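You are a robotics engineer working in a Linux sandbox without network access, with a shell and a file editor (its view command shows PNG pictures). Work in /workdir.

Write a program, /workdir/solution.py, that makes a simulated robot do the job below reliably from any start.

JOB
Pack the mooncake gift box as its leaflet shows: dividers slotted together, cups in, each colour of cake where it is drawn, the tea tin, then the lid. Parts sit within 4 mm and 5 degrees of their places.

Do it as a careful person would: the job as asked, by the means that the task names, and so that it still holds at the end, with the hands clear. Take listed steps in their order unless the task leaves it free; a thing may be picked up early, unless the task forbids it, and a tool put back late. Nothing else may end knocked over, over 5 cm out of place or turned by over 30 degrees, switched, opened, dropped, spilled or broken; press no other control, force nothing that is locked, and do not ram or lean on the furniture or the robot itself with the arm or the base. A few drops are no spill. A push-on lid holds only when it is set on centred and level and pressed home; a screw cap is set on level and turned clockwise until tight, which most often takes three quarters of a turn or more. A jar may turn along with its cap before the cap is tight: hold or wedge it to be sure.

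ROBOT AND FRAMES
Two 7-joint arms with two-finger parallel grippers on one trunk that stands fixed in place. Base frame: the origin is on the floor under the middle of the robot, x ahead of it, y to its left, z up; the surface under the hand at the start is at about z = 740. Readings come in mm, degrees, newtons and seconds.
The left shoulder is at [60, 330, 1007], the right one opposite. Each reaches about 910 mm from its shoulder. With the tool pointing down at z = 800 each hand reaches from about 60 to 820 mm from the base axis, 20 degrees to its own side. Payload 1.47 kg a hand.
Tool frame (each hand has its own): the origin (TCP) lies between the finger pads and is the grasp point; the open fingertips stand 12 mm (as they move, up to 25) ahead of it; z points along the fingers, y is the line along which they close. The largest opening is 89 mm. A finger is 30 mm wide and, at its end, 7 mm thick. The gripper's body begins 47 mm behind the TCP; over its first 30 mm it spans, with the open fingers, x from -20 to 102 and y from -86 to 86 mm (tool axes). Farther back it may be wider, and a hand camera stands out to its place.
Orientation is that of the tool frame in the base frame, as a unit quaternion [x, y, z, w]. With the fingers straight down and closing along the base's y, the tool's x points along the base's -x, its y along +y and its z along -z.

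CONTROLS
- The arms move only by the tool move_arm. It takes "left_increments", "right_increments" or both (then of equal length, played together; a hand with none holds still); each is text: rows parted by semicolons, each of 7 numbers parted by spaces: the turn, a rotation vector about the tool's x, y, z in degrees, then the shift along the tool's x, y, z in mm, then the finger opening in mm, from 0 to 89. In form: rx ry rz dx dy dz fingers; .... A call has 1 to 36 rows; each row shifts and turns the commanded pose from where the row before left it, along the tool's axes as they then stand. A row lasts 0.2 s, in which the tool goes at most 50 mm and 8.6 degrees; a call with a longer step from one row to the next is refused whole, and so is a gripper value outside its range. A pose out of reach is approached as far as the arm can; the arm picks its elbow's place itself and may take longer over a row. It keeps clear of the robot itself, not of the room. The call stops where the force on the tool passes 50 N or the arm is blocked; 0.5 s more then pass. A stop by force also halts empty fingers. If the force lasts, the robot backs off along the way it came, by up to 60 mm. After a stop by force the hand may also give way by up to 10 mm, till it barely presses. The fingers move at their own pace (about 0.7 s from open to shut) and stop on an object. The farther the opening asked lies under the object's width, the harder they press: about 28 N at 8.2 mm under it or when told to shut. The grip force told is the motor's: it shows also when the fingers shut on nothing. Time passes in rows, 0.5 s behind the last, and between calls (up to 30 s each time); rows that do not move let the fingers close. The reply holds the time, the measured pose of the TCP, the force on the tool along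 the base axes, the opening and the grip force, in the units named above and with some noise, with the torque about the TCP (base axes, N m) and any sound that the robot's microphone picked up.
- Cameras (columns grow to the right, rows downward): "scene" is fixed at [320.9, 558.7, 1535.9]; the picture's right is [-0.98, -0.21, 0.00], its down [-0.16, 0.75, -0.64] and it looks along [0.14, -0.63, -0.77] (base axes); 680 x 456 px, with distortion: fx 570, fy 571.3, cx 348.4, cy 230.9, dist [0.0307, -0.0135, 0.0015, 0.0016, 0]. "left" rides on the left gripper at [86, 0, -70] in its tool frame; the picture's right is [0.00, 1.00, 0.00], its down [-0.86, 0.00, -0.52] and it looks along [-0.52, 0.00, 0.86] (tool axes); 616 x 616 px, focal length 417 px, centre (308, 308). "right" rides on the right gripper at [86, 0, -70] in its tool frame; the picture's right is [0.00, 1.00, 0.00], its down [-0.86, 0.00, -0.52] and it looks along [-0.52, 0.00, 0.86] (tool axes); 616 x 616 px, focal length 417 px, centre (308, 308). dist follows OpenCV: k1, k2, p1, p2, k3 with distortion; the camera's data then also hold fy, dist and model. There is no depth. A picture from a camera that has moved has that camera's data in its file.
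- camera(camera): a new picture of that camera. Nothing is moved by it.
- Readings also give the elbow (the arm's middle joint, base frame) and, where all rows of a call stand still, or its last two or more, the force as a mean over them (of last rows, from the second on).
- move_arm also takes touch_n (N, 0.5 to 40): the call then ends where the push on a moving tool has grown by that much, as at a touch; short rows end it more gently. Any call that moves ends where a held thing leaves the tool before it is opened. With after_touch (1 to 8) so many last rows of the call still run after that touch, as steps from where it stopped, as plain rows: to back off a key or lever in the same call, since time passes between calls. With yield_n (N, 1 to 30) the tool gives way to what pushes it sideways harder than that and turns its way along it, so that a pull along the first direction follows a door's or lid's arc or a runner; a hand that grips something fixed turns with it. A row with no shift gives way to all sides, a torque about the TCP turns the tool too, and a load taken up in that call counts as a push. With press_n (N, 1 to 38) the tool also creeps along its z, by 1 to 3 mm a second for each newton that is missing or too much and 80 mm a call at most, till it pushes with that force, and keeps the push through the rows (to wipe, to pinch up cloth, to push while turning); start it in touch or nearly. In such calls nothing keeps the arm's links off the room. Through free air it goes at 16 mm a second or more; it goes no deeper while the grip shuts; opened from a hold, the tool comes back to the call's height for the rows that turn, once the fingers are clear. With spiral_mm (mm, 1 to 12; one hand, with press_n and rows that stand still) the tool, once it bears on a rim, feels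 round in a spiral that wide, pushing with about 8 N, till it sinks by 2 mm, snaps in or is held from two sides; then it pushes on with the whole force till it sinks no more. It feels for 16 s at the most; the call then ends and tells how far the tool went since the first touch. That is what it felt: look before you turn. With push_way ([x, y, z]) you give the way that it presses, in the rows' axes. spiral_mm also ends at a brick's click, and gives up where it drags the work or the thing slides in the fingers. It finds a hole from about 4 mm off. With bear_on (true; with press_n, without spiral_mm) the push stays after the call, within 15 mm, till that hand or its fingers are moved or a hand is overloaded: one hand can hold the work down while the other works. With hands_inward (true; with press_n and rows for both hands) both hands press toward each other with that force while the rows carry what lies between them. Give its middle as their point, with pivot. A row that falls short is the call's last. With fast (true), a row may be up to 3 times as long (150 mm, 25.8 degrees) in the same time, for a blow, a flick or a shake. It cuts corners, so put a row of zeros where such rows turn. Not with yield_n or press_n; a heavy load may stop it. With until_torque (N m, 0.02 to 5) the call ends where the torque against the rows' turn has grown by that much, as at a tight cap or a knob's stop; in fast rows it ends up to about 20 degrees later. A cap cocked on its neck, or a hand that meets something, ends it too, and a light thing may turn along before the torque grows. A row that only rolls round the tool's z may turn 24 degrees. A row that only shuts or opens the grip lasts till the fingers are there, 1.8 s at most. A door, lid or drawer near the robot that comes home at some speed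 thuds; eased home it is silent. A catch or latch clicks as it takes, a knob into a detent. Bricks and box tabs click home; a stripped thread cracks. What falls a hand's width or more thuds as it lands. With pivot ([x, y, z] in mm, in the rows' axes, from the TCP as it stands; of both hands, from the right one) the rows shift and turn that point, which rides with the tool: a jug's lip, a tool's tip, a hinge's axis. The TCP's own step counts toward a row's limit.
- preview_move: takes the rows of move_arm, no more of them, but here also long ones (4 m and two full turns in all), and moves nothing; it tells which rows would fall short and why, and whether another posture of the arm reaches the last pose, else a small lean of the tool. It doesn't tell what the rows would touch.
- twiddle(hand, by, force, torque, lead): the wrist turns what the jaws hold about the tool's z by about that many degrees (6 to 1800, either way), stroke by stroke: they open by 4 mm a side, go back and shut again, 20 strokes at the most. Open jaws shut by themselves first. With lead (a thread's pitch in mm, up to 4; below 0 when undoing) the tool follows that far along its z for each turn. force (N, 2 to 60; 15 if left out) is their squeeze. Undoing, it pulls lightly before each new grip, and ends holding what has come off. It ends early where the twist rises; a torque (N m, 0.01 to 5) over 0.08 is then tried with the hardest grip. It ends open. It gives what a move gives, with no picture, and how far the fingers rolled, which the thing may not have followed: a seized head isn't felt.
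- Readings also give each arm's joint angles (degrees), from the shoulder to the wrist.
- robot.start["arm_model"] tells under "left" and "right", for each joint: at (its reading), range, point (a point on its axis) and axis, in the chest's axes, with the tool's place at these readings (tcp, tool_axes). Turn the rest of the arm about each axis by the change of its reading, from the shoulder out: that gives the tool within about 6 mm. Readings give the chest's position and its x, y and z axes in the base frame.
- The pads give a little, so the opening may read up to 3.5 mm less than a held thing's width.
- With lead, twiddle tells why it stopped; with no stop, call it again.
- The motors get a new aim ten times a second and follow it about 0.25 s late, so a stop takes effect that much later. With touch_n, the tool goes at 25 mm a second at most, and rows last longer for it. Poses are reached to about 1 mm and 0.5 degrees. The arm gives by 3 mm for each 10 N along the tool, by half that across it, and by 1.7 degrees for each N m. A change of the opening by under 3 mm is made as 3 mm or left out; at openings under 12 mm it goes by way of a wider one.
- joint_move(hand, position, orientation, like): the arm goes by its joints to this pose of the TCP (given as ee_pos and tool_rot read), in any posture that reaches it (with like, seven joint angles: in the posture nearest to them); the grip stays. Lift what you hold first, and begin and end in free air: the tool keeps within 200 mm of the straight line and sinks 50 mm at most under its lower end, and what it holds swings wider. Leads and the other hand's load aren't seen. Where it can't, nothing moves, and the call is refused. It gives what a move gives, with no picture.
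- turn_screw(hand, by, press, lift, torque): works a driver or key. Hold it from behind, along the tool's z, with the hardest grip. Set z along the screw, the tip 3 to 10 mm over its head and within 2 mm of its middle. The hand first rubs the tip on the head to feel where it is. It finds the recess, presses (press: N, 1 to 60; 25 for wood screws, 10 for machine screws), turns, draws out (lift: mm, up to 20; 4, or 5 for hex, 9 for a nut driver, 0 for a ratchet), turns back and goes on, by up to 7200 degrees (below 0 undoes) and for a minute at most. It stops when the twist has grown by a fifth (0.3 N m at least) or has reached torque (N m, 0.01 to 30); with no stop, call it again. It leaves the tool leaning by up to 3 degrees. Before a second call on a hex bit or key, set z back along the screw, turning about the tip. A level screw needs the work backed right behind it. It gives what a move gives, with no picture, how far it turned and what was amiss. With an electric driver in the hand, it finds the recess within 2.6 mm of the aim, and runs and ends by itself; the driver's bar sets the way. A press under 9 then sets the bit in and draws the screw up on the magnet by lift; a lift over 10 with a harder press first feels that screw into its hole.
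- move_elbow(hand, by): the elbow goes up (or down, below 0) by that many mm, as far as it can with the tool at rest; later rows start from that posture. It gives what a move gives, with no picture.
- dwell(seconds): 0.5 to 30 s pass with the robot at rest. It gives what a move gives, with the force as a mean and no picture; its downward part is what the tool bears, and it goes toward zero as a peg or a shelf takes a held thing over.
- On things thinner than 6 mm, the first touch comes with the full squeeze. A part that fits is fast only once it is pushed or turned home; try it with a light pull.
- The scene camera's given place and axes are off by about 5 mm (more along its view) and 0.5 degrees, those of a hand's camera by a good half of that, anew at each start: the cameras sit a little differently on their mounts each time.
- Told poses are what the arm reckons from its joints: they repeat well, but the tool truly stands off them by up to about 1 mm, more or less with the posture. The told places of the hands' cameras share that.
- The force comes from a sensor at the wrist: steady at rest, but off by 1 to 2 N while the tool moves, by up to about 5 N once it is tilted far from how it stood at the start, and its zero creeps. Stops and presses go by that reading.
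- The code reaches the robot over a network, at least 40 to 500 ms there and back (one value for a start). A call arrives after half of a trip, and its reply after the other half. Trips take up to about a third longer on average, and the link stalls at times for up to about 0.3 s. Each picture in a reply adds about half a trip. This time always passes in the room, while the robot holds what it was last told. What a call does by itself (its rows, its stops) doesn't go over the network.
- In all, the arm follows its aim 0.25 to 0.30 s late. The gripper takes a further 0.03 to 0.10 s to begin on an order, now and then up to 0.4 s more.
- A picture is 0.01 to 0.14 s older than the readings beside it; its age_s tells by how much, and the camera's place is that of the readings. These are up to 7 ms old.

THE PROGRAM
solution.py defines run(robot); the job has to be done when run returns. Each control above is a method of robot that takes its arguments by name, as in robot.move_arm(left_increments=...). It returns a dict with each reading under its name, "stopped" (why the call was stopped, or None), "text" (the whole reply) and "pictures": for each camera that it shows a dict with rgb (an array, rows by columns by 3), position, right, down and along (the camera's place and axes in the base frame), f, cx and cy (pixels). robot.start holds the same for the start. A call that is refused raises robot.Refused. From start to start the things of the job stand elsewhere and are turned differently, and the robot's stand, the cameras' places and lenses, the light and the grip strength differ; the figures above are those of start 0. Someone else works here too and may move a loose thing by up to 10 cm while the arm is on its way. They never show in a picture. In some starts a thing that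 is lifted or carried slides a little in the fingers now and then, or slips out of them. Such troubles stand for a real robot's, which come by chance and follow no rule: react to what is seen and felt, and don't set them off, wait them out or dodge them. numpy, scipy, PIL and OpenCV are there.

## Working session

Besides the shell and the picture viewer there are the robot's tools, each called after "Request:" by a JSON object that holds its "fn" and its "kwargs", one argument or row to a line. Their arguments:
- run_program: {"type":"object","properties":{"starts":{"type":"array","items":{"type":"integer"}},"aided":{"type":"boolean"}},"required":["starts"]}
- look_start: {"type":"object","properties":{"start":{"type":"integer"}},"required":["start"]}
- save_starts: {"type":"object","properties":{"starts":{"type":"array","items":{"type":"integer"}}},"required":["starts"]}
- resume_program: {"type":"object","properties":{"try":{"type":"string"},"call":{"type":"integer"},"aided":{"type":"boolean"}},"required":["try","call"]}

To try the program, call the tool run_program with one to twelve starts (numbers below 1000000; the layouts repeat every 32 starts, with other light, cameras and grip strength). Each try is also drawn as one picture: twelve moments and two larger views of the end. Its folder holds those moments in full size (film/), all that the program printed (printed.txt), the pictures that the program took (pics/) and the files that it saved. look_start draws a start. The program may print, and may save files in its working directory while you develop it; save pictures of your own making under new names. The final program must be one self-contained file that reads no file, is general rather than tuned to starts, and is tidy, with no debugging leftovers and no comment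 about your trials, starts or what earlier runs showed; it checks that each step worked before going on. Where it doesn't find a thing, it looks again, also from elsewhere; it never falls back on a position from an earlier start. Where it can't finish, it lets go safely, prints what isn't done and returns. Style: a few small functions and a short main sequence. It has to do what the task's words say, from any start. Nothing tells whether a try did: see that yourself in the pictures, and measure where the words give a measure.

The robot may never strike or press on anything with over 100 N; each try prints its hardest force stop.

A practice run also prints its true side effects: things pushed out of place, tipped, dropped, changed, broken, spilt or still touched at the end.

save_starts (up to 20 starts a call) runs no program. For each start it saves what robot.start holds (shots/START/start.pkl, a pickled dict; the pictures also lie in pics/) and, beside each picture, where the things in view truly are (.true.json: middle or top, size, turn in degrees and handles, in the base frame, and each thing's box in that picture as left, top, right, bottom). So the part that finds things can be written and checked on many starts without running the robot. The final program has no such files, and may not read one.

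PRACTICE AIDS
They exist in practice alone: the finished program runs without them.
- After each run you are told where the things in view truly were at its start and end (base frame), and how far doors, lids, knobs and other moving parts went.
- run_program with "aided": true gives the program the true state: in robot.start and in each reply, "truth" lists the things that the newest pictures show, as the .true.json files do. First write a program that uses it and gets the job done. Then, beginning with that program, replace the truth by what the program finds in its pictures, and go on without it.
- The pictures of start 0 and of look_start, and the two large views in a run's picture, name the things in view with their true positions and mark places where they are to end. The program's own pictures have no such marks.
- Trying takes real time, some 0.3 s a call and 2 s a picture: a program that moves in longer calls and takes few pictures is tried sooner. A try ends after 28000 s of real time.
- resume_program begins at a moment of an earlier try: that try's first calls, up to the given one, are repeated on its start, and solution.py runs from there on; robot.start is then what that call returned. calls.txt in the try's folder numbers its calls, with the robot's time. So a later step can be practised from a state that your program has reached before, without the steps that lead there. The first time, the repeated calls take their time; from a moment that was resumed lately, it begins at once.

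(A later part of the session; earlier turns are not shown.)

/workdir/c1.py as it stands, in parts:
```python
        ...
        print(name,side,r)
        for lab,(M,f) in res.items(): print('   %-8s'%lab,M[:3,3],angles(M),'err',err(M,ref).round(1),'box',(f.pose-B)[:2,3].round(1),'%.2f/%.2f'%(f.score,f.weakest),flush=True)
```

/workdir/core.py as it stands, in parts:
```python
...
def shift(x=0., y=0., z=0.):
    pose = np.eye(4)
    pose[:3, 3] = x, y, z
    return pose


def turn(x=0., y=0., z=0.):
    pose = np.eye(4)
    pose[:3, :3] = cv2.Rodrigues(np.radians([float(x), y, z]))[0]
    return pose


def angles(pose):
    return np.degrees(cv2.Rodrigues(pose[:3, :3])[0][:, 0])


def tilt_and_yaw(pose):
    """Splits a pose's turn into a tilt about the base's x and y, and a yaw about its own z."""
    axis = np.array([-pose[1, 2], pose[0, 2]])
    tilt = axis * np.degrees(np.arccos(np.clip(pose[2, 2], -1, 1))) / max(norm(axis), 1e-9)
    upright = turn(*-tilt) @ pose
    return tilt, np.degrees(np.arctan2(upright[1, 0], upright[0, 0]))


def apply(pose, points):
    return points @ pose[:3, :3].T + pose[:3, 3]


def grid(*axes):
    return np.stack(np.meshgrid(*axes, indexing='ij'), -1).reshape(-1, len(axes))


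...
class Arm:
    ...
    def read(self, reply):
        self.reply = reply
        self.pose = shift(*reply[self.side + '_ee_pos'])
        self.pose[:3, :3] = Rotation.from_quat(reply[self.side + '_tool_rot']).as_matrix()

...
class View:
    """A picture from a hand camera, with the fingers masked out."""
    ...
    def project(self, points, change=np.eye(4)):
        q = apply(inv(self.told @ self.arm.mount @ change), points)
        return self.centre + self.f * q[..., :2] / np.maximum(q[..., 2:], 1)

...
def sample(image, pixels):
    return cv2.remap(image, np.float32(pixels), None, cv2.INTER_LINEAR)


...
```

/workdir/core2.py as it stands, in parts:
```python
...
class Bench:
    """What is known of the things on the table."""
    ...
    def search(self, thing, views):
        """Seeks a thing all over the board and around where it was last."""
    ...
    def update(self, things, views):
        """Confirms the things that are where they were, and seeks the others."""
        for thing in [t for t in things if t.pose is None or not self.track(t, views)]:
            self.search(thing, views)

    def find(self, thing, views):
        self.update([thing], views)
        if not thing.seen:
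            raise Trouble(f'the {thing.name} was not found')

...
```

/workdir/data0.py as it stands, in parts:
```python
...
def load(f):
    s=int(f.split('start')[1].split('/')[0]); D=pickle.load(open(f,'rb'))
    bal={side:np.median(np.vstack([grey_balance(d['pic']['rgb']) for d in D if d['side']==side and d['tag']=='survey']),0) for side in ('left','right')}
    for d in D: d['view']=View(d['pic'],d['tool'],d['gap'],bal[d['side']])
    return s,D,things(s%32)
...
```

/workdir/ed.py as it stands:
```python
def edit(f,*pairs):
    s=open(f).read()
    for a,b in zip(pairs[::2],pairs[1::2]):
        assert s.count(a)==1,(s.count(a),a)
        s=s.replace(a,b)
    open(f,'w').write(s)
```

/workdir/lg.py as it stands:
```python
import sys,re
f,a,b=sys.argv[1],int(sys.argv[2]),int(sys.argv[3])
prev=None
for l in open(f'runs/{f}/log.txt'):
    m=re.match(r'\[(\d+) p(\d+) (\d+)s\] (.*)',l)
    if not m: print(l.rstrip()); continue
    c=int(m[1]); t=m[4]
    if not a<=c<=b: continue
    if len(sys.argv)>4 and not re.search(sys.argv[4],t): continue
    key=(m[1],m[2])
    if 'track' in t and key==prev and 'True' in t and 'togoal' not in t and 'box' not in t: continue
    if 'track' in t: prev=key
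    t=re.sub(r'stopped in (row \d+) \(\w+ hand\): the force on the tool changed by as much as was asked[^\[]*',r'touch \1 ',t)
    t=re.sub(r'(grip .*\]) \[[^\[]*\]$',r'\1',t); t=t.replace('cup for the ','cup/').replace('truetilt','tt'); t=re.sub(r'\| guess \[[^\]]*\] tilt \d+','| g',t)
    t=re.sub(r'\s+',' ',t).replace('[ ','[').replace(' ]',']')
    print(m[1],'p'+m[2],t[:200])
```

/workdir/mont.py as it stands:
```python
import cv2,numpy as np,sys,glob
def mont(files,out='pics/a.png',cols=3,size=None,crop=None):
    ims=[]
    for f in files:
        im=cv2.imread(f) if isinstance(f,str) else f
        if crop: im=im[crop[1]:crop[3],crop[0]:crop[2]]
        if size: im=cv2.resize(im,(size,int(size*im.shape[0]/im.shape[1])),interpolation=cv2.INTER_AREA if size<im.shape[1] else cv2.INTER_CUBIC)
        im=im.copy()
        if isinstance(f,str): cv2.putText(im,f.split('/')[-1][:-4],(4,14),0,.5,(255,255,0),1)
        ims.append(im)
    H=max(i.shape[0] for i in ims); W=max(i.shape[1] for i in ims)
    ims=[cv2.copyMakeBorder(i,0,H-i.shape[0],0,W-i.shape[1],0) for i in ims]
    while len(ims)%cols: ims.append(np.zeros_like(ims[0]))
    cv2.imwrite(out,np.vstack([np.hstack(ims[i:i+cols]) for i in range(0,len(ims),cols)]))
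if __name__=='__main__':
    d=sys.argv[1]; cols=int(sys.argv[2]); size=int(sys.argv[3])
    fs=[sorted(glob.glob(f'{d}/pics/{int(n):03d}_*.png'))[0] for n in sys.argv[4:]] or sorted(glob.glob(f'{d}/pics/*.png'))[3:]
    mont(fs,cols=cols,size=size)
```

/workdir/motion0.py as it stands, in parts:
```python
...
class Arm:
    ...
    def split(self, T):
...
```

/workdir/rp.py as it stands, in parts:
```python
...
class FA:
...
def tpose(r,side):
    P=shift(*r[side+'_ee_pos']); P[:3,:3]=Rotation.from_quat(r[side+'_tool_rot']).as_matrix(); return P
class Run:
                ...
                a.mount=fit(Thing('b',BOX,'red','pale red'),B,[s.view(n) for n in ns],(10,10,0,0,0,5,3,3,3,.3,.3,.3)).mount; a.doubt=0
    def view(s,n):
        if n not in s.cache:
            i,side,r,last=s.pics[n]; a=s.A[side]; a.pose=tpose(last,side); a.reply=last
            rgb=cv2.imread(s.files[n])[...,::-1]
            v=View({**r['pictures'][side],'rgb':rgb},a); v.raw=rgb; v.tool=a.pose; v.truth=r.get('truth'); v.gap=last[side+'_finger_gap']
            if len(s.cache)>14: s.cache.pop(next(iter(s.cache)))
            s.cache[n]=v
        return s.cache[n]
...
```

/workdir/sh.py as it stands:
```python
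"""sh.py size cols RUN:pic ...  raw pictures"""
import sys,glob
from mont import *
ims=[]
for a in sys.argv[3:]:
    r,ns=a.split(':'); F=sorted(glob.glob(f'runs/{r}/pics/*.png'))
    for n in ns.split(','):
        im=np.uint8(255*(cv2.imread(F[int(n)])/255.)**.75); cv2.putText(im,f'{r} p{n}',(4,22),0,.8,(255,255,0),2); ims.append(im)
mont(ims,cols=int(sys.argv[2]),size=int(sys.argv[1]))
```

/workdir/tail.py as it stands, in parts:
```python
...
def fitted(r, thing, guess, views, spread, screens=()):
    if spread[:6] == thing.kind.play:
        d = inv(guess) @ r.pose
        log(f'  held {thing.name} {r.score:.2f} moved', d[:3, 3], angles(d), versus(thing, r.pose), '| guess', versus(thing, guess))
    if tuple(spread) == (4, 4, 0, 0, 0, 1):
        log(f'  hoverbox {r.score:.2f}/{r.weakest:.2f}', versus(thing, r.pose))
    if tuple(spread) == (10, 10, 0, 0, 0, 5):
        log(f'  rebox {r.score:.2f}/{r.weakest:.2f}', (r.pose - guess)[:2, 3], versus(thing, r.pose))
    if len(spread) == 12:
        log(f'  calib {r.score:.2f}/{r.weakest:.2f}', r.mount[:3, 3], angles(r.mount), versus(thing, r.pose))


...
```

Request:
{"fn": "run_program", "kwargs": {
  "starts": [4,44,46,47,48,49,50,51],
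  "aided": true
}}

```text
start 4: the program ran to its end; ended at 1234 s after 676 calls; force stops 0; side effects: none; picture: runs/021_start4/film.png
truly, at the start (base frame, mm): long divider middle [582.0, 258.0, 770.0], turned -86.0 degrees; short divider middle [492.0, 252.0, 770.0], turned -86.0 degrees; short divider middle [537.0, 255.0, 770.0], turned -86.0 degrees; cake cup middle [716.0, 64.0, 761.0], turned 110.0 degrees; mooncake middle [580.0, -353.0, 767.0], turned 108.0 degrees; cake cup middle [766.0, -24.0, 761.0], turned 97.0 degrees; mooncake middle [465.0, -37.0, 762.0], turned -10.0 degrees; cake cup middle [762.0, -104.0, 761.0], turned -65.0 degrees; mooncake middle [556.0, -183.0, 767.0], turned 169.0 degrees; cake cup middle [756.0, -207.0, 761.0], turned -86.0 degrees; mooncake middle [759.0, -331.0, 767.0], turned -92.0 degrees; cake cup middle [836.0, -296.0, 761.0], turned 133.0 degrees; mooncake middle [679.0, -323.0, 767.0], turned 143.0 degrees; tea tin middle [479.0, -326.0, 767.0], turned 180.0 degrees; mooncake box lid middle [708.0, 251.0, 774.0], turned -86.0 degrees; mooncake box middle [592.0, 8.0, 776.0], turned -86.0 degrees
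truly, at the end (base frame, mm): mooncake box lid middle [593.0, 10.0, 806.0], turned -87.0 degrees

start 44: the program ran to its end; ended at 1195 s after 581 calls; force stops 0; side effects: none; picture: runs/021_start44/film.png
truly, at the start (base frame, mm): long divider middle [535.0, 194.0, 770.0], turned -87.0 degrees; short divider middle [445.0, 190.0, 770.0], turned -87.0 degrees; short divider middle [490.0, 192.0, 770.0], turned -87.0 degrees; cake cup middle [681.0, 18.0, 761.0], turned 57.0 degrees; mooncake middle [616.0, -407.0, 767.0], turned 129.0 degrees; cake cup middle [694.0, -93.0, 761.0], turned -87.0 degrees; mooncake middle [508.0, -217.0, 767.0], turned 11.0 degrees; cake cup middle [699.0, -183.0, 761.0], turned -87.0 degrees; mooncake middle [579.0, -299.0, 767.0], turned -47.0 degrees; cake cup middle [671.0, -266.0, 761.0], turned -2.0 degrees; mooncake middle [454.0, -418.0, 767.0], turned 65.0 degrees; cake cup middle [778.0, -361.0, 761.0], turned 55.0 degrees; mooncake middle [575.0, -219.0, 767.0], turned -7.0 degrees; tea tin middle [494.0, -303.0, 772.0], turned -87.0 degrees; mooncake box lid middle [661.0, 185.0, 774.0], turned -87.0 degrees; mooncake box middle [542.0, -56.0, 776.0], turned -87.0 degrees
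truly, at the end (base frame, mm): mooncake box lid middle [542.0, -54.0, 806.0], turned -87.0 degrees
short divider: stopped in row 5 (left hand): the held thing left the tool; the commanded pose is now the measured one
tea tin: stopped in row 9 (right hand): the held thing left the tool; the commanded pose is now the measured one

start 46: the program ran to its end; ended at 1027 s after 493 calls; force stops 0; side effects: none; picture: runs/021_start46/film.png
truly, at the start (base frame, mm): long divider middle [570.0, 250.0, 770.0], turned -96.0 degrees; short divider middle [480.0, 260.0, 770.0], turned -96.0 degrees; short divider middle [525.0, 255.0, 770.0], turned -96.0 degrees; cake cup middle [691.0, 30.0, 761.0], turned -96.0 degrees; mooncake middle [569.0, -359.0, 767.0], turned 109.0 degrees; cake cup middle [707.0, -61.0, 761.0], turned -154.0 degrees; mooncake middle [485.0, -377.0, 763.0], turned 5.0 degrees; cake cup middle [670.0, -149.0, 761.0], turned -96.0 degrees; mooncake middle [582.0, -278.0, 767.0], turned 148.0 degrees; cake cup middle [729.0, -347.0, 760.0], turned 70.0 degrees; mooncake middle [419.0, -355.0, 767.0], turned -15.0 degrees; cake cup middle [686.0, -245.0, 761.0], turned -158.0 degrees; mooncake middle [543.0, -164.0, 767.0], turned -16.0 degrees; tea tin middle [449.0, -234.0, 772.0], turned -96.0 degrees; mooncake box lid middle [692.0, 221.0, 774.0], turned -96.0 degrees; mooncake box middle [536.0, 2.0, 776.0], turned -96.0 degrees
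truly, at the end (base frame, mm): mooncake box lid middle [537.0, 2.0, 806.0], turned -97.0 degrees

start 47: the program ran to its end; ended at 882 s after 495 calls; force stops 0; side effects: none; picture: runs/021_start47/film.png
truly, at the start (base frame, mm): long divider middle [485.0, 267.0, 770.0], turned -92.0 degrees; short divider middle [395.0, 270.0, 770.0], turned -92.0 degrees; short divider middle [440.0, 268.0, 770.0], turned -92.0 degrees; cake cup middle [623.0, 57.0, 761.0], turned -92.0 degrees; mooncake middle [458.0, -352.0, 767.0], turned -49.0 degrees; cake cup middle [620.0, -33.0, 761.0], turned -92.0 degrees; mooncake middle [335.0, -151.0, 762.0], turned 95.0 degrees; cake cup middle [617.0, -123.0, 761.0], turned -92.0 degrees; mooncake middle [500.0, -260.0, 767.0], turned -110.0 degrees; cake cup middle [614.0, -213.0, 761.0], turned -92.0 degrees; mooncake middle [367.0, -364.0, 763.0], turned -139.0 degrees; cake cup middle [645.0, -301.0, 761.0], turned -111.0 degrees; mooncake middle [424.0, -208.0, 767.0], turned 76.0 degrees; tea tin middle [336.0, -246.0, 769.0], turned -62.0 degrees; mooncake box lid middle [610.0, 248.0, 774.0], turned -92.0 degrees; mooncake box middle [472.0, 17.0, 776.0], turned -92.0 degrees
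truly, at the end (base frame, mm): mooncake box lid middle [472.0, 14.0, 806.0], turned -92.0 degrees

start 48: the program ran to its end; ended at 891 s after 474 calls; force stops 0; side effects: none; picture: runs/021_start48/film.png
truly, at the start (base frame, mm): long divider middle [503.0, 267.0, 770.0], turned -97.0 degrees; short divider middle [414.0, 277.0, 770.0], turned -97.0 degrees; short divider middle [459.0, 272.0, 770.0], turned -97.0 degrees; cake cup middle [651.0, 42.0, 761.0], turned 128.0 degrees; mooncake middle [501.0, -334.0, 767.0], turned 89.0 degrees; cake cup middle [614.0, -42.0, 761.0], turned -97.0 degrees; mooncake middle [351.0, 75.0, 765.0], turned 160.0 degrees; cake cup middle [615.0, -135.0, 761.0], turned -59.0 degrees; mooncake middle [467.0, -227.0, 767.0], turned -57.0 degrees; cake cup middle [549.0, -215.0, 761.0], turned -172.0 degrees; mooncake middle [360.0, -355.0, 763.0], turned -6.0 degrees; cake cup middle [635.0, -332.0, 761.0], turned 115.0 degrees; mooncake middle [476.0, -147.0, 767.0], turned -17.0 degrees; tea tin middle [382.0, -217.0, 772.0], turned -97.0 degrees; mooncake box lid middle [626.0, 238.0, 774.0], turned -97.0 degrees; mooncake box middle [470.0, 19.0, 776.0], turned -97.0 degrees
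truly, at the end (base frame, mm): mooncake box lid middle [471.0, 18.0, 806.0], turned -96.0 degrees

start 49: the program ran to its end; ended at 858 s after 488 calls; force stops 0; side effects: none; picture: runs/021_start49/film.png
truly, at the start (base frame, mm): long divider middle [484.0, 267.0, 770.0], turned -87.0 degrees; short divider middle [394.0, 263.0, 770.0], turned -87.0 degrees; short divider middle [439.0, 265.0, 770.0], turned -87.0 degrees; cake cup middle [647.0, 92.0, 761.0], turned 33.0 degrees; mooncake middle [568.0, -303.0, 767.0], turned 54.0 degrees; cake cup middle [638.0, -6.0, 761.0], turned -2.0 degrees; mooncake middle [439.0, -150.0, 767.0], turned -67.0 degrees; cake cup middle [629.0, -102.0, 761.0], turned 142.0 degrees; mooncake middle [547.0, -228.0, 767.0], turned 110.0 degrees; cake cup middle [639.0, -194.0, 761.0], turned 113.0 degrees; mooncake middle [401.0, -316.0, 767.0], turned 41.0 degrees; cake cup middle [694.0, -329.0, 761.0], turned -104.0 degrees; mooncake middle [524.0, -146.0, 767.0], turned -7.0 degrees; tea tin middle [443.0, -230.0, 772.0], turned -87.0 degrees; mooncake box lid middle [610.0, 258.0, 774.0], turned -87.0 degrees; mooncake box middle [491.0, 17.0, 776.0], turned -87.0 degrees
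truly, at the end (base frame, mm): mooncake box lid middle [490.0, 18.0, 806.0], turned -88.0 degrees; staff t-shirt middle [687.0, 560.0, 784.0], its own corners (two of the hem, then the upper outer ends) [[593.0, 547.0, 744.0], [697.0, 580.0, 742.0], [613.0, 427.0, 752.0], [615.0, 616.0, 741.0]], the middle of its top edge [799.0, 533.0, 745.0], 12% lying open

start 50: the program ran to its end; ended at 843 s after 481 calls; force stops 0; side effects: none; picture: runs/021_start50/film.png
truly, at the start (base frame, mm): long divider middle [461.0, 200.0, 770.0], turned -90.0 degrees; short divider middle [371.0, 200.0, 770.0], turned -90.0 degrees; short divider middle [416.0, 200.0, 770.0], turned -90.0 degrees; cake cup middle [624.0, -8.0, 761.0], turned -93.0 degrees; mooncake middle [675.0, -402.0, 767.0], turned -165.0 degrees; cake cup middle [606.0, -95.0, 761.0], turned -90.0 degrees; mooncake middle [349.0, -207.0, 767.0], turned -6.0 degrees; cake cup middle [471.0, -392.0, 761.0], turned -117.0 degrees; mooncake middle [481.0, -295.0, 767.0], turned -50.0 degrees; cake cup middle [586.0, -182.0, 761.0], turned 3.0 degrees; mooncake middle [384.0, -430.0, 764.0], turned -74.0 degrees; cake cup middle [593.0, -336.0, 761.0], turned -53.0 degrees; mooncake middle [506.0, -212.0, 767.0], turned 89.0 degrees; tea tin middle [327.0, -322.0, 768.0], turned -77.0 degrees; mooncake box lid middle [586.0, 185.0, 774.0], turned -90.0 degrees; mooncake box middle [456.0, -50.0, 776.0], turned -90.0 degrees
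truly, at the end (base frame, mm): mooncake box lid middle [454.0, -50.0, 806.0], turned -90.0 degrees; staff t-shirt middle [678.0, 482.0, 784.0], its own corners (two of the hem, then the upper outer ends) [[583.0, 474.0, 744.0], [688.0, 501.0, 742.0], [597.0, 353.0, 752.0], [608.0, 542.0, 741.0]], the middle of its top edge [789.0, 450.0, 745.0], 12% lying open

start 51: the program ran to its end; ended at 1011 s after 565 calls; force stops 0; side effects: none; picture: runs/021_start51/film.png
truly, at the start (base frame, mm): long divider middle [516.0, 365.0, 770.0], turned -85.0 degrees; short divider middle [426.0, 357.0, 770.0], turned -85.0 degrees; short divider middle [471.0, 361.0, 770.0], turned -85.0 degrees; cake cup middle [678.0, 173.0, 761.0], turned -85.0 degrees; mooncake middle [585.0, -206.0, 767.0], turned -85.0 degrees; cake cup middle [686.0, 84.0, 761.0], turned -85.0 degrees; mooncake middle [527.0, -49.0, 767.0], turned -50.0 degrees; cake cup middle [785.0, -210.0, 761.0], turned 100.0 degrees; mooncake middle [610.0, -128.0, 767.0], turned -70.0 degrees; cake cup middle [720.0, -80.0, 761.0], turned 87.0 degrees; mooncake middle [509.0, -242.0, 767.0], turned 159.0 degrees; cake cup middle [709.0, -185.0, 761.0], turned -85.0 degrees; mooncake middle [670.0, -1.0, 767.0], turned -33.0 degrees; tea tin middle [534.0, -130.0, 772.0], turned 9.0 degrees; mooncake box lid middle [642.0, 361.0, 774.0], turned -85.0 degrees; mooncake box middle [532.0, 116.0, 776.0], turned -85.0 degrees
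truly, at the end (base frame, mm): long divider middle [532.0, 117.0, 774.0], turned -85.0 degrees; short divider middle [536.0, 80.0, 774.0], turned -175.0 degrees; short divider middle [528.0, 153.0, 774.0], turned -175.0 degrees; cake cup middle [577.0, 48.0, 765.0], turned -84.0 degrees; mooncake middle [585.0, -206.0, 767.0], turned -85.0 degrees; cake cup middle [569.0, 120.0, 765.0], turned -85.0 degrees; mooncake middle [527.0, -49.0, 767.0], turned -50.0 degrees; cake cup middle [489.0, 186.0, 765.0], turned 95.0 degrees; mooncake middle [610.0, -128.0, 767.0], turned -70.0 degrees; cake cup middle [500.0, 40.0, 765.0], turned 4.0 degrees; mooncake middle [509.0, -242.0, 767.0], turned 159.0 degrees; cake cup middle [562.0, 194.0, 765.0], turned 6.0 degrees; tea tin middle [488.0, -134.0, 772.0], turned -4.0 degrees; mooncake box lid middle [642.0, 361.0, 774.0], turned -85.0 degrees; mooncake box middle [532.0, 116.0, 776.0], turned -85.0 degrees
yellow cake: the fingers missed the yellow cake
yellow cake: stopped in row 3 (left hand): the held thing left the tool; the commanded pose is now the measured one
yellow cake: the fingers missed the yellow cake
yellow cake: the fingers missed the yellow cake
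yellow cake: the fingers missed the yellow cake
yellow cake: the fingers missed the yellow cake
yellow cake: the yellow cake is not in the hand
yellow cake: found no steady way to take the yellow cake
Not done: yellow cake, pink cake, green cake, white cake, purple cake, tea tin, lid
```

```bash
cd /workdir; python3 ev.py '021_*'; python3 lg.py 021_start51 0 30 'search|calib' | cut -c1-150; python3 lg.py 021_start51 240 999 'yellow cake|tin|TROUBLE|grip|stop|PLAN' | cut -c1-190 | head -60; python3 sh.py 500 3 021_start51:3,5,6
```

```text
runs/021_start4 15 worst ('cake cup', 4) 3.1 dz 0.0 tilt 0 yaw 1.0 all [3.1 2.5 2.4 2.1 1.9 1.6]
runs/021_start44 15 worst ('lid', 0) 2.0 dz 0.0 tilt 0 yaw 1.0 all [2.  1.4 1.3 1.3 1.3 1.3]
runs/021_start46 15 worst ('mooncake', 3) 1.5 dz 0.0 tilt 0 yaw 1.0 all [1.5 1.5 1.5 1.1 1.1 1. ]
runs/021_start47 15 worst ('cake cup', 3) 1.6 dz 0.0 tilt 0 yaw 1.0 all [1.6 1.5 1.4 1.4 1.3 1. ]
runs/021_start48 15 worst ('cake cup', 3) 1.8 dz 0.0 tilt 0 yaw 0.0 all [1.8 1.5 1.3 1.1 1.1 1. ]
runs/021_start49 15 worst ('mooncake', 3) 1.8 dz 0.0 tilt 0 yaw 1.0 all [1.8 1.4 1.2 1.1 1.1 1. ]
runs/021_start50 15 worst ('mooncake', 4) 3.4 dz 0.0 tilt 0 yaw 1.0 all [3.4 2.  2.  2.  1.6 1. ]
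runs/021_start51 8 worst ('cake cup', 2) 2.2 dz 0.0 tilt 0 yaw 1.0 all [2.2 2.1 1.3 1.  1.  0.9]
11 p6  search board [587.7 121.9 746.] 0
11 p6  search lid [640.6 357.3 761.5] 0
11 p6  search box [532.7 116.9 776.] 0
23 p12  calib 0.95/0.91 [-1.3 -0.2 0.6] [-0. 0.1 -0.1] [532.1 116.5 776.] tilt 0 ERR [0.1 0.5 0.] tt 0 dyaw -0.0
23 p12  calib 0.90/0.84 [-0.2 -0.1 -0.3] [-0. 0.1 -0.1] [532.1 116.4 776.] tilt 0 ERR [0.1 0.4 0.] tt 0 dyaw 0.1
242 p71  grip 41 (1.4s): 41.8 0.2 [719.7 -82.4 782.8] [-0.2, 0.3, 0.1]
254 p72  grip 22 (1.6s): 21.6 0.1 [498.5 39.9 787.8] [-0.4, 0.1, 0.3]
269 p79 PLAN cup/purple cake right lean 15 [9.3 181. 591.9] [54.9 130.5 548.] to [487.8 186.3 765.]
274 p79  grip 41 (1.7s): 41.8 0.1 [779.5 -210.8 785.7] [-0.3, -0.2, 0.2]
286 p80  grip 22 (1.5s): 21.6 0.1 [483.1 185.7 789.] [0.0, 0.0, 0.5]
301 p87  track yellow cake True 0.43/0.31/0.41 [531.9 -128.7 791.8] tilt 28 ERR [-78.1 -0.7 24.8] tt 0
301 p87 PLAN yellow cake right lean 0 [31.8 281.2 541.5] [36.2 284.1 564.8] to [575.7 48.1 775.5]
307 p87  grip 40 (1.7s): 39.6 0.1 [536.7 -117.1 814.8] [-0.1, 0.2, 0.7]
308 p87  grip 36 (1.2s): 35.6 0.1 [536.7 -117.1 814.8] [0.0, 0.1, 0.8]
308 p87 TROUBLE the fingers missed the yellow cake
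309 p87  grip 51 (1.5s): 50.4 0.1 [536.7 -117.1 814.8] [-0.2, -0.1, 0.7]
334 p97  track yellow cake True 0.56/0.75/0.54 [527.6 -133.4 786.] tilt 24 ERR [-82.4 -5.4 19.] tt 0
338 p99  track yellow cake True 0.52/0.57/0.33 [528.4 -136.4 793.9] tilt 35 ERR [-81.6 -8.4 26.9] tt 0
338 p99 PLAN yellow cake left lean 0 [-31.2 118.5 552.3] [-28.6 79.4 514.1] to [576.8 48.3 775.5]
344 p99  grip 40 (1.6s): 40.0 0.4 [534.9 -123.3 814.5] [0.9, -0.5, 1.8]
345 p99  grip 36 (1.4s): 33.5 2.3 [535.4 -123.4 815.9] [1.2, -1.2, 3.2]
346 p99  stop: stopped in row 3 (left hand): the held thing left the tool; the commanded pose is now the measured one [539.1, -113.8, 829.6] [-0.2, -0.8, 0.0]
346 p99 TROUBLE stopped in row 3 (left hand): the held thing left the tool; the commanded pose is now the measured one
347 p99  grip 51 (1.4s): 51.1 0.1 [539.3 -113.6 829.6] [0.0, -0.9, 0.1]
372 p109  track yellow cake True 0.54/0.51/0.47 [521.5 -141.6 795.8] tilt 30 ERR [-88.5 -13.6 28.8] tt 0
376 p111  track yellow cake True 0.44/0.42/0.35 [522.7 -137.9 798.9] tilt 28 ERR [-87.3 -9.9 31.9] tt 0
376 p111 PLAN yellow cake left lean 0 [-34.5 141.7 599.6] [-28.6 169.4 514.1] to [576.7 48.4 775.5]
379 p111  grip 40 (1.4s): 40.0 0.2 [531.2 -129.7 821.1] [0.0, -0.2, 0.3]
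380 p111  grip 36 (1.5s): 36.0 0.5 [531.3 -129.7 821.2] [-0.1, -0.2, 0.3]
380 p111 TROUBLE the fingers missed the yellow cake
381 p111  grip 51 (1.4s): 50.8 0.0 [531.3 -129.7 821.2] [0.0, -0.3, 0.2]
406 p121  track yellow cake True 0.52/0.51/0.51 [514.9 -139.6 791.7] tilt 31 ERR [-12.1 -90.6 24.7] tt 0
410 p123  track yellow cake True 0.50/0.43/0.39 [515.2 -139.7 793.] tilt 33 ERR [-11.8 -90.7 26.] tt 0
410 p123 PLAN yellow cake left lean 0 [-33.1 95.4 596.4] [-28.6 79.4 514.2] to [576.8 48.4 775.5]
414 p123  grip 40 (1.7s): 39.6 0.3 [526. -130.5 816.1] [0.9, -0.5, 4.2]
415 p123  grip 36 (1.2s): 36.0 0.2 [526.4 -130.5 816.8] [0.8, 0.2, 5.2]
415 p123 TROUBLE the fingers missed the yellow cake
416 p123  grip 51 (1.9s): 50.8 0.1 [526.5 -130.4 817.2] [-0.4, -0.4, 0.1]
441 p133  track yellow cake True 0.56/0.58/0.54 [510.8 -140. 790.3] tilt 32 ERR [-16.2 -91. 23.3] tt 0
445 p135  track yellow cake True 0.51/0.44/0.42 [511.3 -140.6 792.9] tilt 34 ERR [-15.7 -91.6 25.9] tt 0
445 p135 PLAN yellow cake left lean 0 [-33.2 95. 603.3] [-28.6 79.4 514.1] to [576.8 48.4 775.5]
450 p135  grip 40 (1.5s): 40.0 0.5 [522.6 -131. 815.3] [1.3, -0.8, 2.8]
451 p135  grip 36 (2.0s): 36.4 0.1 [522.3 -132. 816.1] [0.6, -0.8, 3.5]
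451 p135 TROUBLE the fingers missed the yellow cake
452 p135  grip 51 (1.4s): 50.4 0.1 [521.1 -131.5 813.8] [-0.4, -0.4, 0.5]
477 p145  track yellow cake True 0.45/0.00/0.39 [504.4 -140.7 793.9] tilt 31 ERR [-22.6 -91.7 26.9] tt 0
481 p147  track yellow cake True 0.50/0.40/0.43 [503.6 -139.1 792.9] tilt 31 ERR [-23.4 -90.1 25.9] tt 0
481 p147 PLAN yellow cake left lean 0 [-34.5 96.4 591.3] [-28.6 79.4 514.] to [576.6 48.2 775.5]
487 p147  grip 40 (1.5s): 39.6 0.4 [514.3 -131. 816.3] [0.7, -0.8, 3.0]
488 p147  grip 36 (1.5s): 36.4 0.1 [513.9 -131. 816.8] [0.3, -1.0, 4.0]
488 p147 TROUBLE the fingers missed the yellow cake
489 p147  grip 51 (1.4s): 51.1 0.0 [513.6 -131.2 814.9] [-0.6, -0.9, 0.6]
514 p157  track yellow cake True 0.54/0.55/0.52 [496.3 -135.6 791.6] tilt 31 ERR [-30.7 -86.6 24.6] tt 0
518 p159  track yellow cake True 0.50/0.43/0.40 [496.8 -135.6 792.8] tilt 32 ERR [-30.2 -86.6 25.8] tt 0
518 p159 PLAN yellow cake left lean 0 [-34.3 96.2 583.7] [-28.6 79.4 514.2] to [576.9 48.4 775.5]
522 p159  grip 40 (1.7s): 40.0 0.5 [507.9 -127. 815.9] [0.7, -0.7, 3.5]
523 p159  grip 36 (1.4s): 33.5 2.1 [508.1 -127.3 816.9] [0.4, -0.9, 5.0]
526 p160  held yellow cake 0.10 moved [0.4 -0. 0.4] [-0. -0.1 0.] [577.6 49.6 852.5] tilt 0 ERR [-92.4 50.6 85.5] tt 0 | g ERR [-92.7 50.2 85.1] tt 0
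526 p160 TROUBLE the yellow cake is not in the hand
527 p160  grip 51 (1.7s): 51.1 0.1 [577.2 48.9 877.4] [-0.4, -0.8, 0.7]
551 p170  track yellow cake True 0.55/0.59/0.52 [489.7 -134.8 791.2] tilt 32 ERR [-37.3 -85.8 24.2] tt 0
555 p172  track yellow cake True 0.42/0.36/0.34 [492.6 -135. 794.6] tilt 37 ERR [-34.4 -86. 27.6] tt 0
559 p174  track yellow cake True 0.52/0.52/0.47 [491.7 -134.2 790.3] tilt 46 ERR [-35.3 -85.2 23.3] tt 0
563 p176  track yellow cake True 0.55/0.49/0.44 [487.9 -135. 790.8] tilt 30 ERR [-39.1 -86. 23.8] tt 0
563 p176 TROUBLE found no steady way to take the yellow cake
```

View /workdir/pics/a.png

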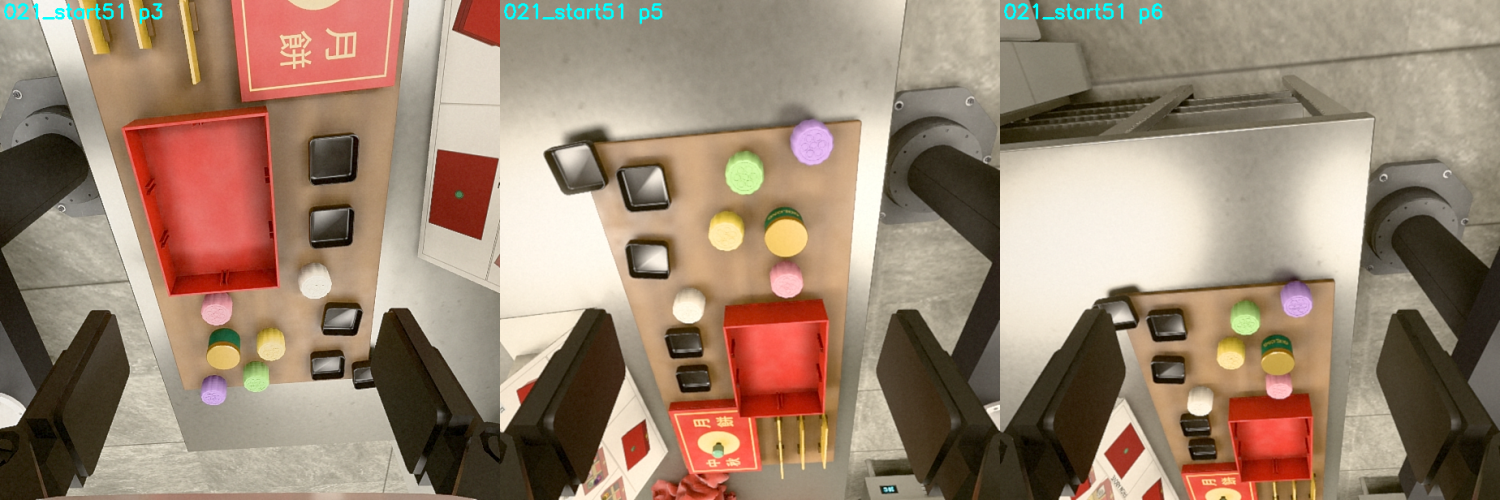

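```bash
cd /workdir && python3 - <<'E'
from ed import edit
s=open('rp.py').read()
a=s.index("        for m in re.finditer(r'p(\\d+)"); b=s.index("    def view(s,n)")
s=s[:a]+'''        for m in re.finditer(r'p(\\d+) \\d+s\\]   calib \\S+ \\[(.*?)\\] \\[(.*?)\\]',s.log):
            a=s.A[s.pics[int(m[1])][1]]; a.mount=a.mount@shift(*map(float,m[2].split()))@turn(*map(float,m[3].split()))
'''+s[b:]
open('rp.py','w').write(s)
edit('tail.py',"r.mount[:3, 3], angles(r.mount),","str(r.mount[:3, 3].round(2).tolist()).replace(',', ''), str(angles(r.mount).round(3).tolist()).replace(',', ''),")
E
python3 lg.py 021_start51 24 40 'search' | cut -c1-150
cat > d1.py <<'E'
from rp import *
R=Run(sys.argv[1]); V=[R.view(n) for n in (3,4,5,6)]
b=Bench(); b.find(b.board,V); b.update([b.lid],V); b.find(b.box,V)
old=Bench.best_fit
def bf(s,t,g,v):
    f=old(s,t,g,v); print('  ',t.name,g[:3,3],'->',f.pose[:3,3],'tilt %.0f'%norm(tilt_and_yaw(f.pose)[0]),'%.2f/%.2f'%(f.score,f.weakest)); return f
Bench.best_fit=bf
for nm in sys.argv[2:]:
    b.search([p for p in b.parts if p.name==nm][0],V); [p for p in b.parts if p.name==nm][0].seen=False
for v in V:
    for t in v.truth:
        if t['name'] in('mooncake','tea tin'):
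            px=v.project(np.array(t['centre'])+[0,0,14]+grid([-8,0,8],[-8,0,8],[0]))[None]
            print(t['name'],t['centre'],np.median(sample(v.hsv,px)[0],0)*[1,100,1])
    px=v.project(apply(b.board.pose,grid([-120,120],[-330,-200,0,300],[6])))[None]; print('board',np.median(sample(v.hsv,px)[0],0)*[1,100,1])
E
python3 d1.py 021_start51 'yellow cake' 'tea tin'
```

```text
37 p18  search long divider [515.1 365.1 770.] 0
37 p18  search short divider [425.3 356.6 770.] 0
37 p18  search short divider [470.1 361.1 770.] 0
37 p18  search cup/yellow cake [677.4 175.5 761.] 0
37 p18  search cup/pink cake [685.3 85.7 761.] 0
37 p18  search cup/green cake [708.4 -183.9 761.] 0
37 p18  search cup/white cake [721.4 -78. 761.] 0
37 p18  search cup/purple cake [785.4 -208. 761.] 0
37 p18  search yellow cake [533.8 -126.4 784.8] 23
37 p18  search pink cake [525.7 -46.6 767.5] 0
37 p18  search green cake [585.2 -204.4 767.5] 0
37 p18  search white cake [669.9 2.4 767.5] 0
37 p18  search purple cake [508.7 -240.6 767.5] 0
37 p18  search tea tin [611.3 -126.3 768.8] 32
   yellow cake [ 534.  -128.   767.5] -> [ 533.8 -126.3  784.2] tilt 23 0.53/0.49
   yellow cake [ 610.  -124.   767.5] -> [ 609.3 -125.7  767.5] tilt 0 0.53/0.47
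   yellow cake [614.  -88.  767.5] -> [614.2 -90.6 768.9] tilt 25 0.16/0.16
   yellow cake [ 538.  -164.   767.5] -> [ 536.7 -160.5  767.9] tilt 22 0.23/0.24
   yellow cake [418.  348.  767.5] -> [411.8 347.  769.6] tilt 24 0.19/0.11
   tea tin [ 534.  -128.   772.5] -> [ 533.1 -129.3  772.5] tilt 0 0.71/0.62
   tea tin [ 586.  -216.   772.5] -> [ 587.7 -206.7  766.4] tilt 29 0.42/0.35
   tea tin [ 610.  -140.   772.5] -> [ 611.8 -129.3  766.7] tilt 26 0.38/0.38
   tea tin [ 614.  -104.   772.5] -> [ 608.5 -107.5  772.5] tilt 0 0.24/0.20
   tea tin [ 594.  -180.   772.5] -> [ 593.3 -185.6  776.6] tilt 24 0.24/0.23
mooncake [585.0, -206.0, 767.0] [105.7  32.3 220.5]
mooncake [527.0, -49.0, 767.0] [332.2  24.6 215.2]
mooncake [610.0, -128.0, 767.0] [ 46.2  29.2 215.1]
mooncake [509.0, -242.0, 767.0] [262.3  38.1 243.9]
mooncake [670.0, -1.0, 767.0] [218.5   3.9 222.3]
tea tin [534.0, -130.0, 772.0] [ 42.7  55.6 202.8]
board [ 28.4  22.4 121.1]
mooncake [585.0, -206.0, 767.0] [103.1  34.9 219.6]
mooncake [527.0, -49.0, 767.0] [334.6  24.9 216.9]
mooncake [610.0, -128.0, 767.0] [ 45.9  30.  217.7]
mooncake [509.0, -242.0, 767.0] [263.3  37.6 241. ]
mooncake [670.0, -1.0, 767.0] [217.    3.2 224. ]
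tea tin [534.0, -130.0, 772.0] [ 42.9  59.1 188.4]
board [ 31.1  47.9 119.5]
mooncake [585.0, -206.0, 767.0] [104.1  34.  237.6]
mooncake [527.0, -49.0, 767.0] [330.2  24.3 231.3]
mooncake [610.0, -128.0, 767.0] [ 49.   29.8 231.9]
mooncake [509.0, -242.0, 767.0] [265.4  36.6 255. ]
mooncake [670.0, -1.0, 767.0] [204.1   5.6 245.8]
tea tin [534.0, -130.0, 772.0] [ 42.2  52.1 229.8]
board [ 29.2  43.  157.8]
mooncake [585.0, -206.0, 767.0] [103.2  34.7 227.9]
mooncake [527.0, -49.0, 767.0] [332.3  26.9 230.2]
mooncake [610.0, -128.0, 767.0] [ 46.2  32.3 230.7]
mooncake [509.0, -242.0, 767.0] [263.2  40.1 250.2]
mooncake [670.0, -1.0, 767.0] [228.2   3.2 238.7]
tea tin [534.0, -130.0, 772.0] [ 44.2  67.4 168.3]
board [31.  43.  98.6]
```

```bash
cd /workdir && ls shots | wc -l; ls shots/0 shots/0/pics; cat > col2.py <<'E'
from rp import *
from collections import defaultdict
S=defaultdict(list)
def name(h,s): return 'white' if s<17 else 'yellow' if 25<h<70 else 'green' if 70<=h<160 else 'purple' if 220<h<305 else 'pink' if h>=305 or h<10 else '?'
def add(lab,v,truth):
    for t in truth:
        if t['name'] in('mooncake','tea tin') and t['centre'][2]<774:
            px=v.project(np.array(t['centre'])+[0,0,t['size'][2]/2]+grid([-10,0,10],[-10,0,10],[0]))[None]
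            if sample(v.free,px).min()<1: continue
            c=np.median(sample(v.hsv,px.round())[0],0)*[1,100,1]
            S['tin' if t['name']=='tea tin' else name(*c[:2])].append((lab,c))
for d in sorted(glob.glob('runs/019_*')+glob.glob('runs/02*')):
    R=Run(d[5:])
    for n in (3,5,6,7): v=R.view(n); add(d[5:],v,v.truth or [])
import json
for d in glob.glob('shots/*'):
    try: r=pickle.load(open(d+'/start.pkl','rb'))
    except Exception: continue
    for side in ('left','right'):
        fs=glob.glob(f'{d}/pics/*{side}.true.json')
        if not fs: continue
        a=FA(side); a.pose=tpose(r,side); a.reply=r; T=json.load(open(fs[0]))
        add(d,View(r['pictures'][side],a),T if isinstance(T,list) else T['things'])
for k,L in S.items():
    c=np.array([x[1] for x in L]); print(k,len(c))
    for i,nm in enumerate('hsv'): print('   ',nm,np.percentile(c[:,i],[0,2,10,50,90,98,100]),L[c[:,i].argmin()][0],L[c[:,i].argmax()][0])
E
python3 col2.py
```

```text
32
shots/0:
pics
start.pkl

shots/0/pics:
000_left.json
000_left.png
000_left.true.json
000_right.json
000_right.png
000_right.true.json
000_scene.json
000_scene.png
000_scene.true.json
green 84
    h [ 70.4  75.5  97.2 101.7 104.2 105.3 106.9] 021_start48 019_start9
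    s [24.7 26.6 33.2 36.9 39.7 41.2 42.1] 019_start1 shots/31
    v [154.8 184.  195.5 219.6 245.4 250.7 254. ] shots/31 020_start12
white 99
    h [ 17.8  19.9  31.3 212.4 281.7 317.8 333.8] 021_start44 shots/9
    s [ 0.   0.   0.   2.5  7.4 13.5 14.8] 019_start1 019_start1
    v [200.2 201.8 219.5 234.2 255.  255.  255. ] 020_start1 019_start1
purple 78
    h [260.1 261.3 262.1 263.7 265.9 271.5 274.1] 019_start9 020_start16
    s [27.  30.5 37.  40.  41.6 42.1 42.8] 019_start1 shots/23
    v [191.2 197.7 207.1 231.2 255.  255.  255. ] 019_start10 019_start1
tin 76
    h [33.1 36.3 41.4 43.4 45.2 49.7 62.7] 019_start23 020_start16
    s [13.8 21.2 31.  60.7 71.1 81.5 81.7] 020_start16 021_start47
    v [ 98.2 104.5 152.4 188.2 239.5 250.3 255. ] 020_start15 021_start48
pink 79
    h [321.6 322.2 330.5 337.2 342.4 343.4 344.7] 020_start4 shots/25
    s [23.3 24.1 26.1 31.  35.  36.6 37.8] 020_start14 020_start16
    v [188.3 192.8 204.  226.8 240.1 250.9 253.9] 019_start4 021_start44
yellow 83
    h [45.5 45.6 46.  47.3 53.6 59.1 67.3] 019_start4 019_start23
    s [28.  30.2 32.6 43.7 53.9 59.8 61.5] 021_start51 shots/0
    v [192.1 194.  211.8 228.5 244.1 254.1 255. ] 021_start4 021_start46
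```

```bash
cd /workdir && python3 sh.py 400 4 021_start48:5,6 019_start23:5,6 019_start1:3,5 020_start4:5,6; cat >> col2.py <<'E'
for k in ('green','yellow','pink'):
    D=defaultdict(list)
    for lab,c in S[k]: D[lab].append(c)
    print(k)
    for lab,c in D.items():
        if len(c)>1: print('  ',lab,np.array(c).round().astype(int).tolist())
E
python3 col2.py | sed -n '25,66p'
```

```text
green
   019_start1 [[98, 25, 248], [76, 27, 249], [104, 34, 236], [103, 36, 220]]
   019_start10 [[105, 35, 228], [102, 37, 223], [100, 39, 195]]
   019_start23 [[100, 39, 199], [101, 39, 209]]
   019_start4 [[104, 35, 237], [105, 35, 211], [102, 36, 192]]
   019_start9 [[107, 34, 212], [101, 38, 210], [100, 39, 194]]
   020_start1 [[97, 26, 248], [75, 28, 251], [104, 35, 203], [102, 36, 220]]
   020_start12 [[98, 32, 254], [78, 39, 247], [102, 36, 218]]
   020_start14 [[103, 35, 242], [102, 38, 219], [100, 38, 215]]
   020_start15 [[103, 37, 213], [101, 38, 213], [101, 39, 217]]
   020_start16 [[104, 35, 217], [94, 29, 251], [99, 40, 220]]
   020_start4 [[104, 35, 234], [105, 34, 214], [104, 36, 193]]
   021_start4 [[104, 35, 236], [105, 34, 212], [102, 35, 196]]
   021_start44 [[101, 37, 223], [101, 37, 232]]
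   021_start46 [[103, 36, 243], [102, 37, 248], [100, 40, 206]]
   021_start47 [[104, 36, 220], [102, 37, 219], [102, 37, 223]]
   021_start48 [[102, 36, 246], [70, 39, 240], [102, 36, 243], [100, 38, 213]]
   021_start49 [[102, 40, 208], [102, 38, 217], [101, 39, 219]]
   021_start50 [[102, 37, 226], [101, 37, 216]]
   021_start51 [[105, 33, 217], [104, 33, 239], [104, 33, 234]]
   shots/31 [[97, 32, 155], [98, 42, 178]]
yellow
   019_start1 [[47, 33, 227], [47, 37, 217]]
   019_start10 [[48, 36, 240], [46, 41, 243], [48, 56, 220]]
   019_start23 [[47, 43, 216], [67, 33, 242], [47, 40, 227]]
   019_start4 [[58, 31, 223], [45, 32, 210], [46, 41, 195]]
   019_start9 [[49, 38, 219], [47, 50, 241], [47, 59, 234]]
   020_start1 [[47, 34, 197], [47, 37, 216]]
   020_start12 [[47, 41, 227], [47, 48, 227]]
   020_start14 [[56, 38, 235], [48, 47, 236], [47, 48, 232]]
   020_start15 [[48, 45, 233], [47, 50, 229], [47, 54, 242]]
   020_start16 [[48, 43, 231], [61, 36, 251], [49, 58, 244]]
   020_start4 [[57, 31, 222], [46, 33, 210], [46, 41, 193]]
   021_start4 [[57, 31, 223], [46, 32, 211], [46, 44, 192]]
   021_start44 [[47, 46, 234], [48, 42, 254], [47, 49, 247]]
   021_start46 [[50, 48, 255], [54, 49, 248], [47, 61, 240]]
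   021_start47 [[47, 35, 225], [47, 39, 222], [47, 44, 227]]
   021_start48 [[48, 47, 251], [47, 54, 224]]
   021_start49 [[49, 45, 224], [48, 48, 234], [49, 52, 235]]
   021_start50 [[52, 47, 229], [48, 44, 230], [47, 47, 222]]
   021_start51 [[47, 29, 215], [50, 28, 232], [47, 31, 231]]
   shots/5 [[47, 33, 216], [48, 37, 221]]
```

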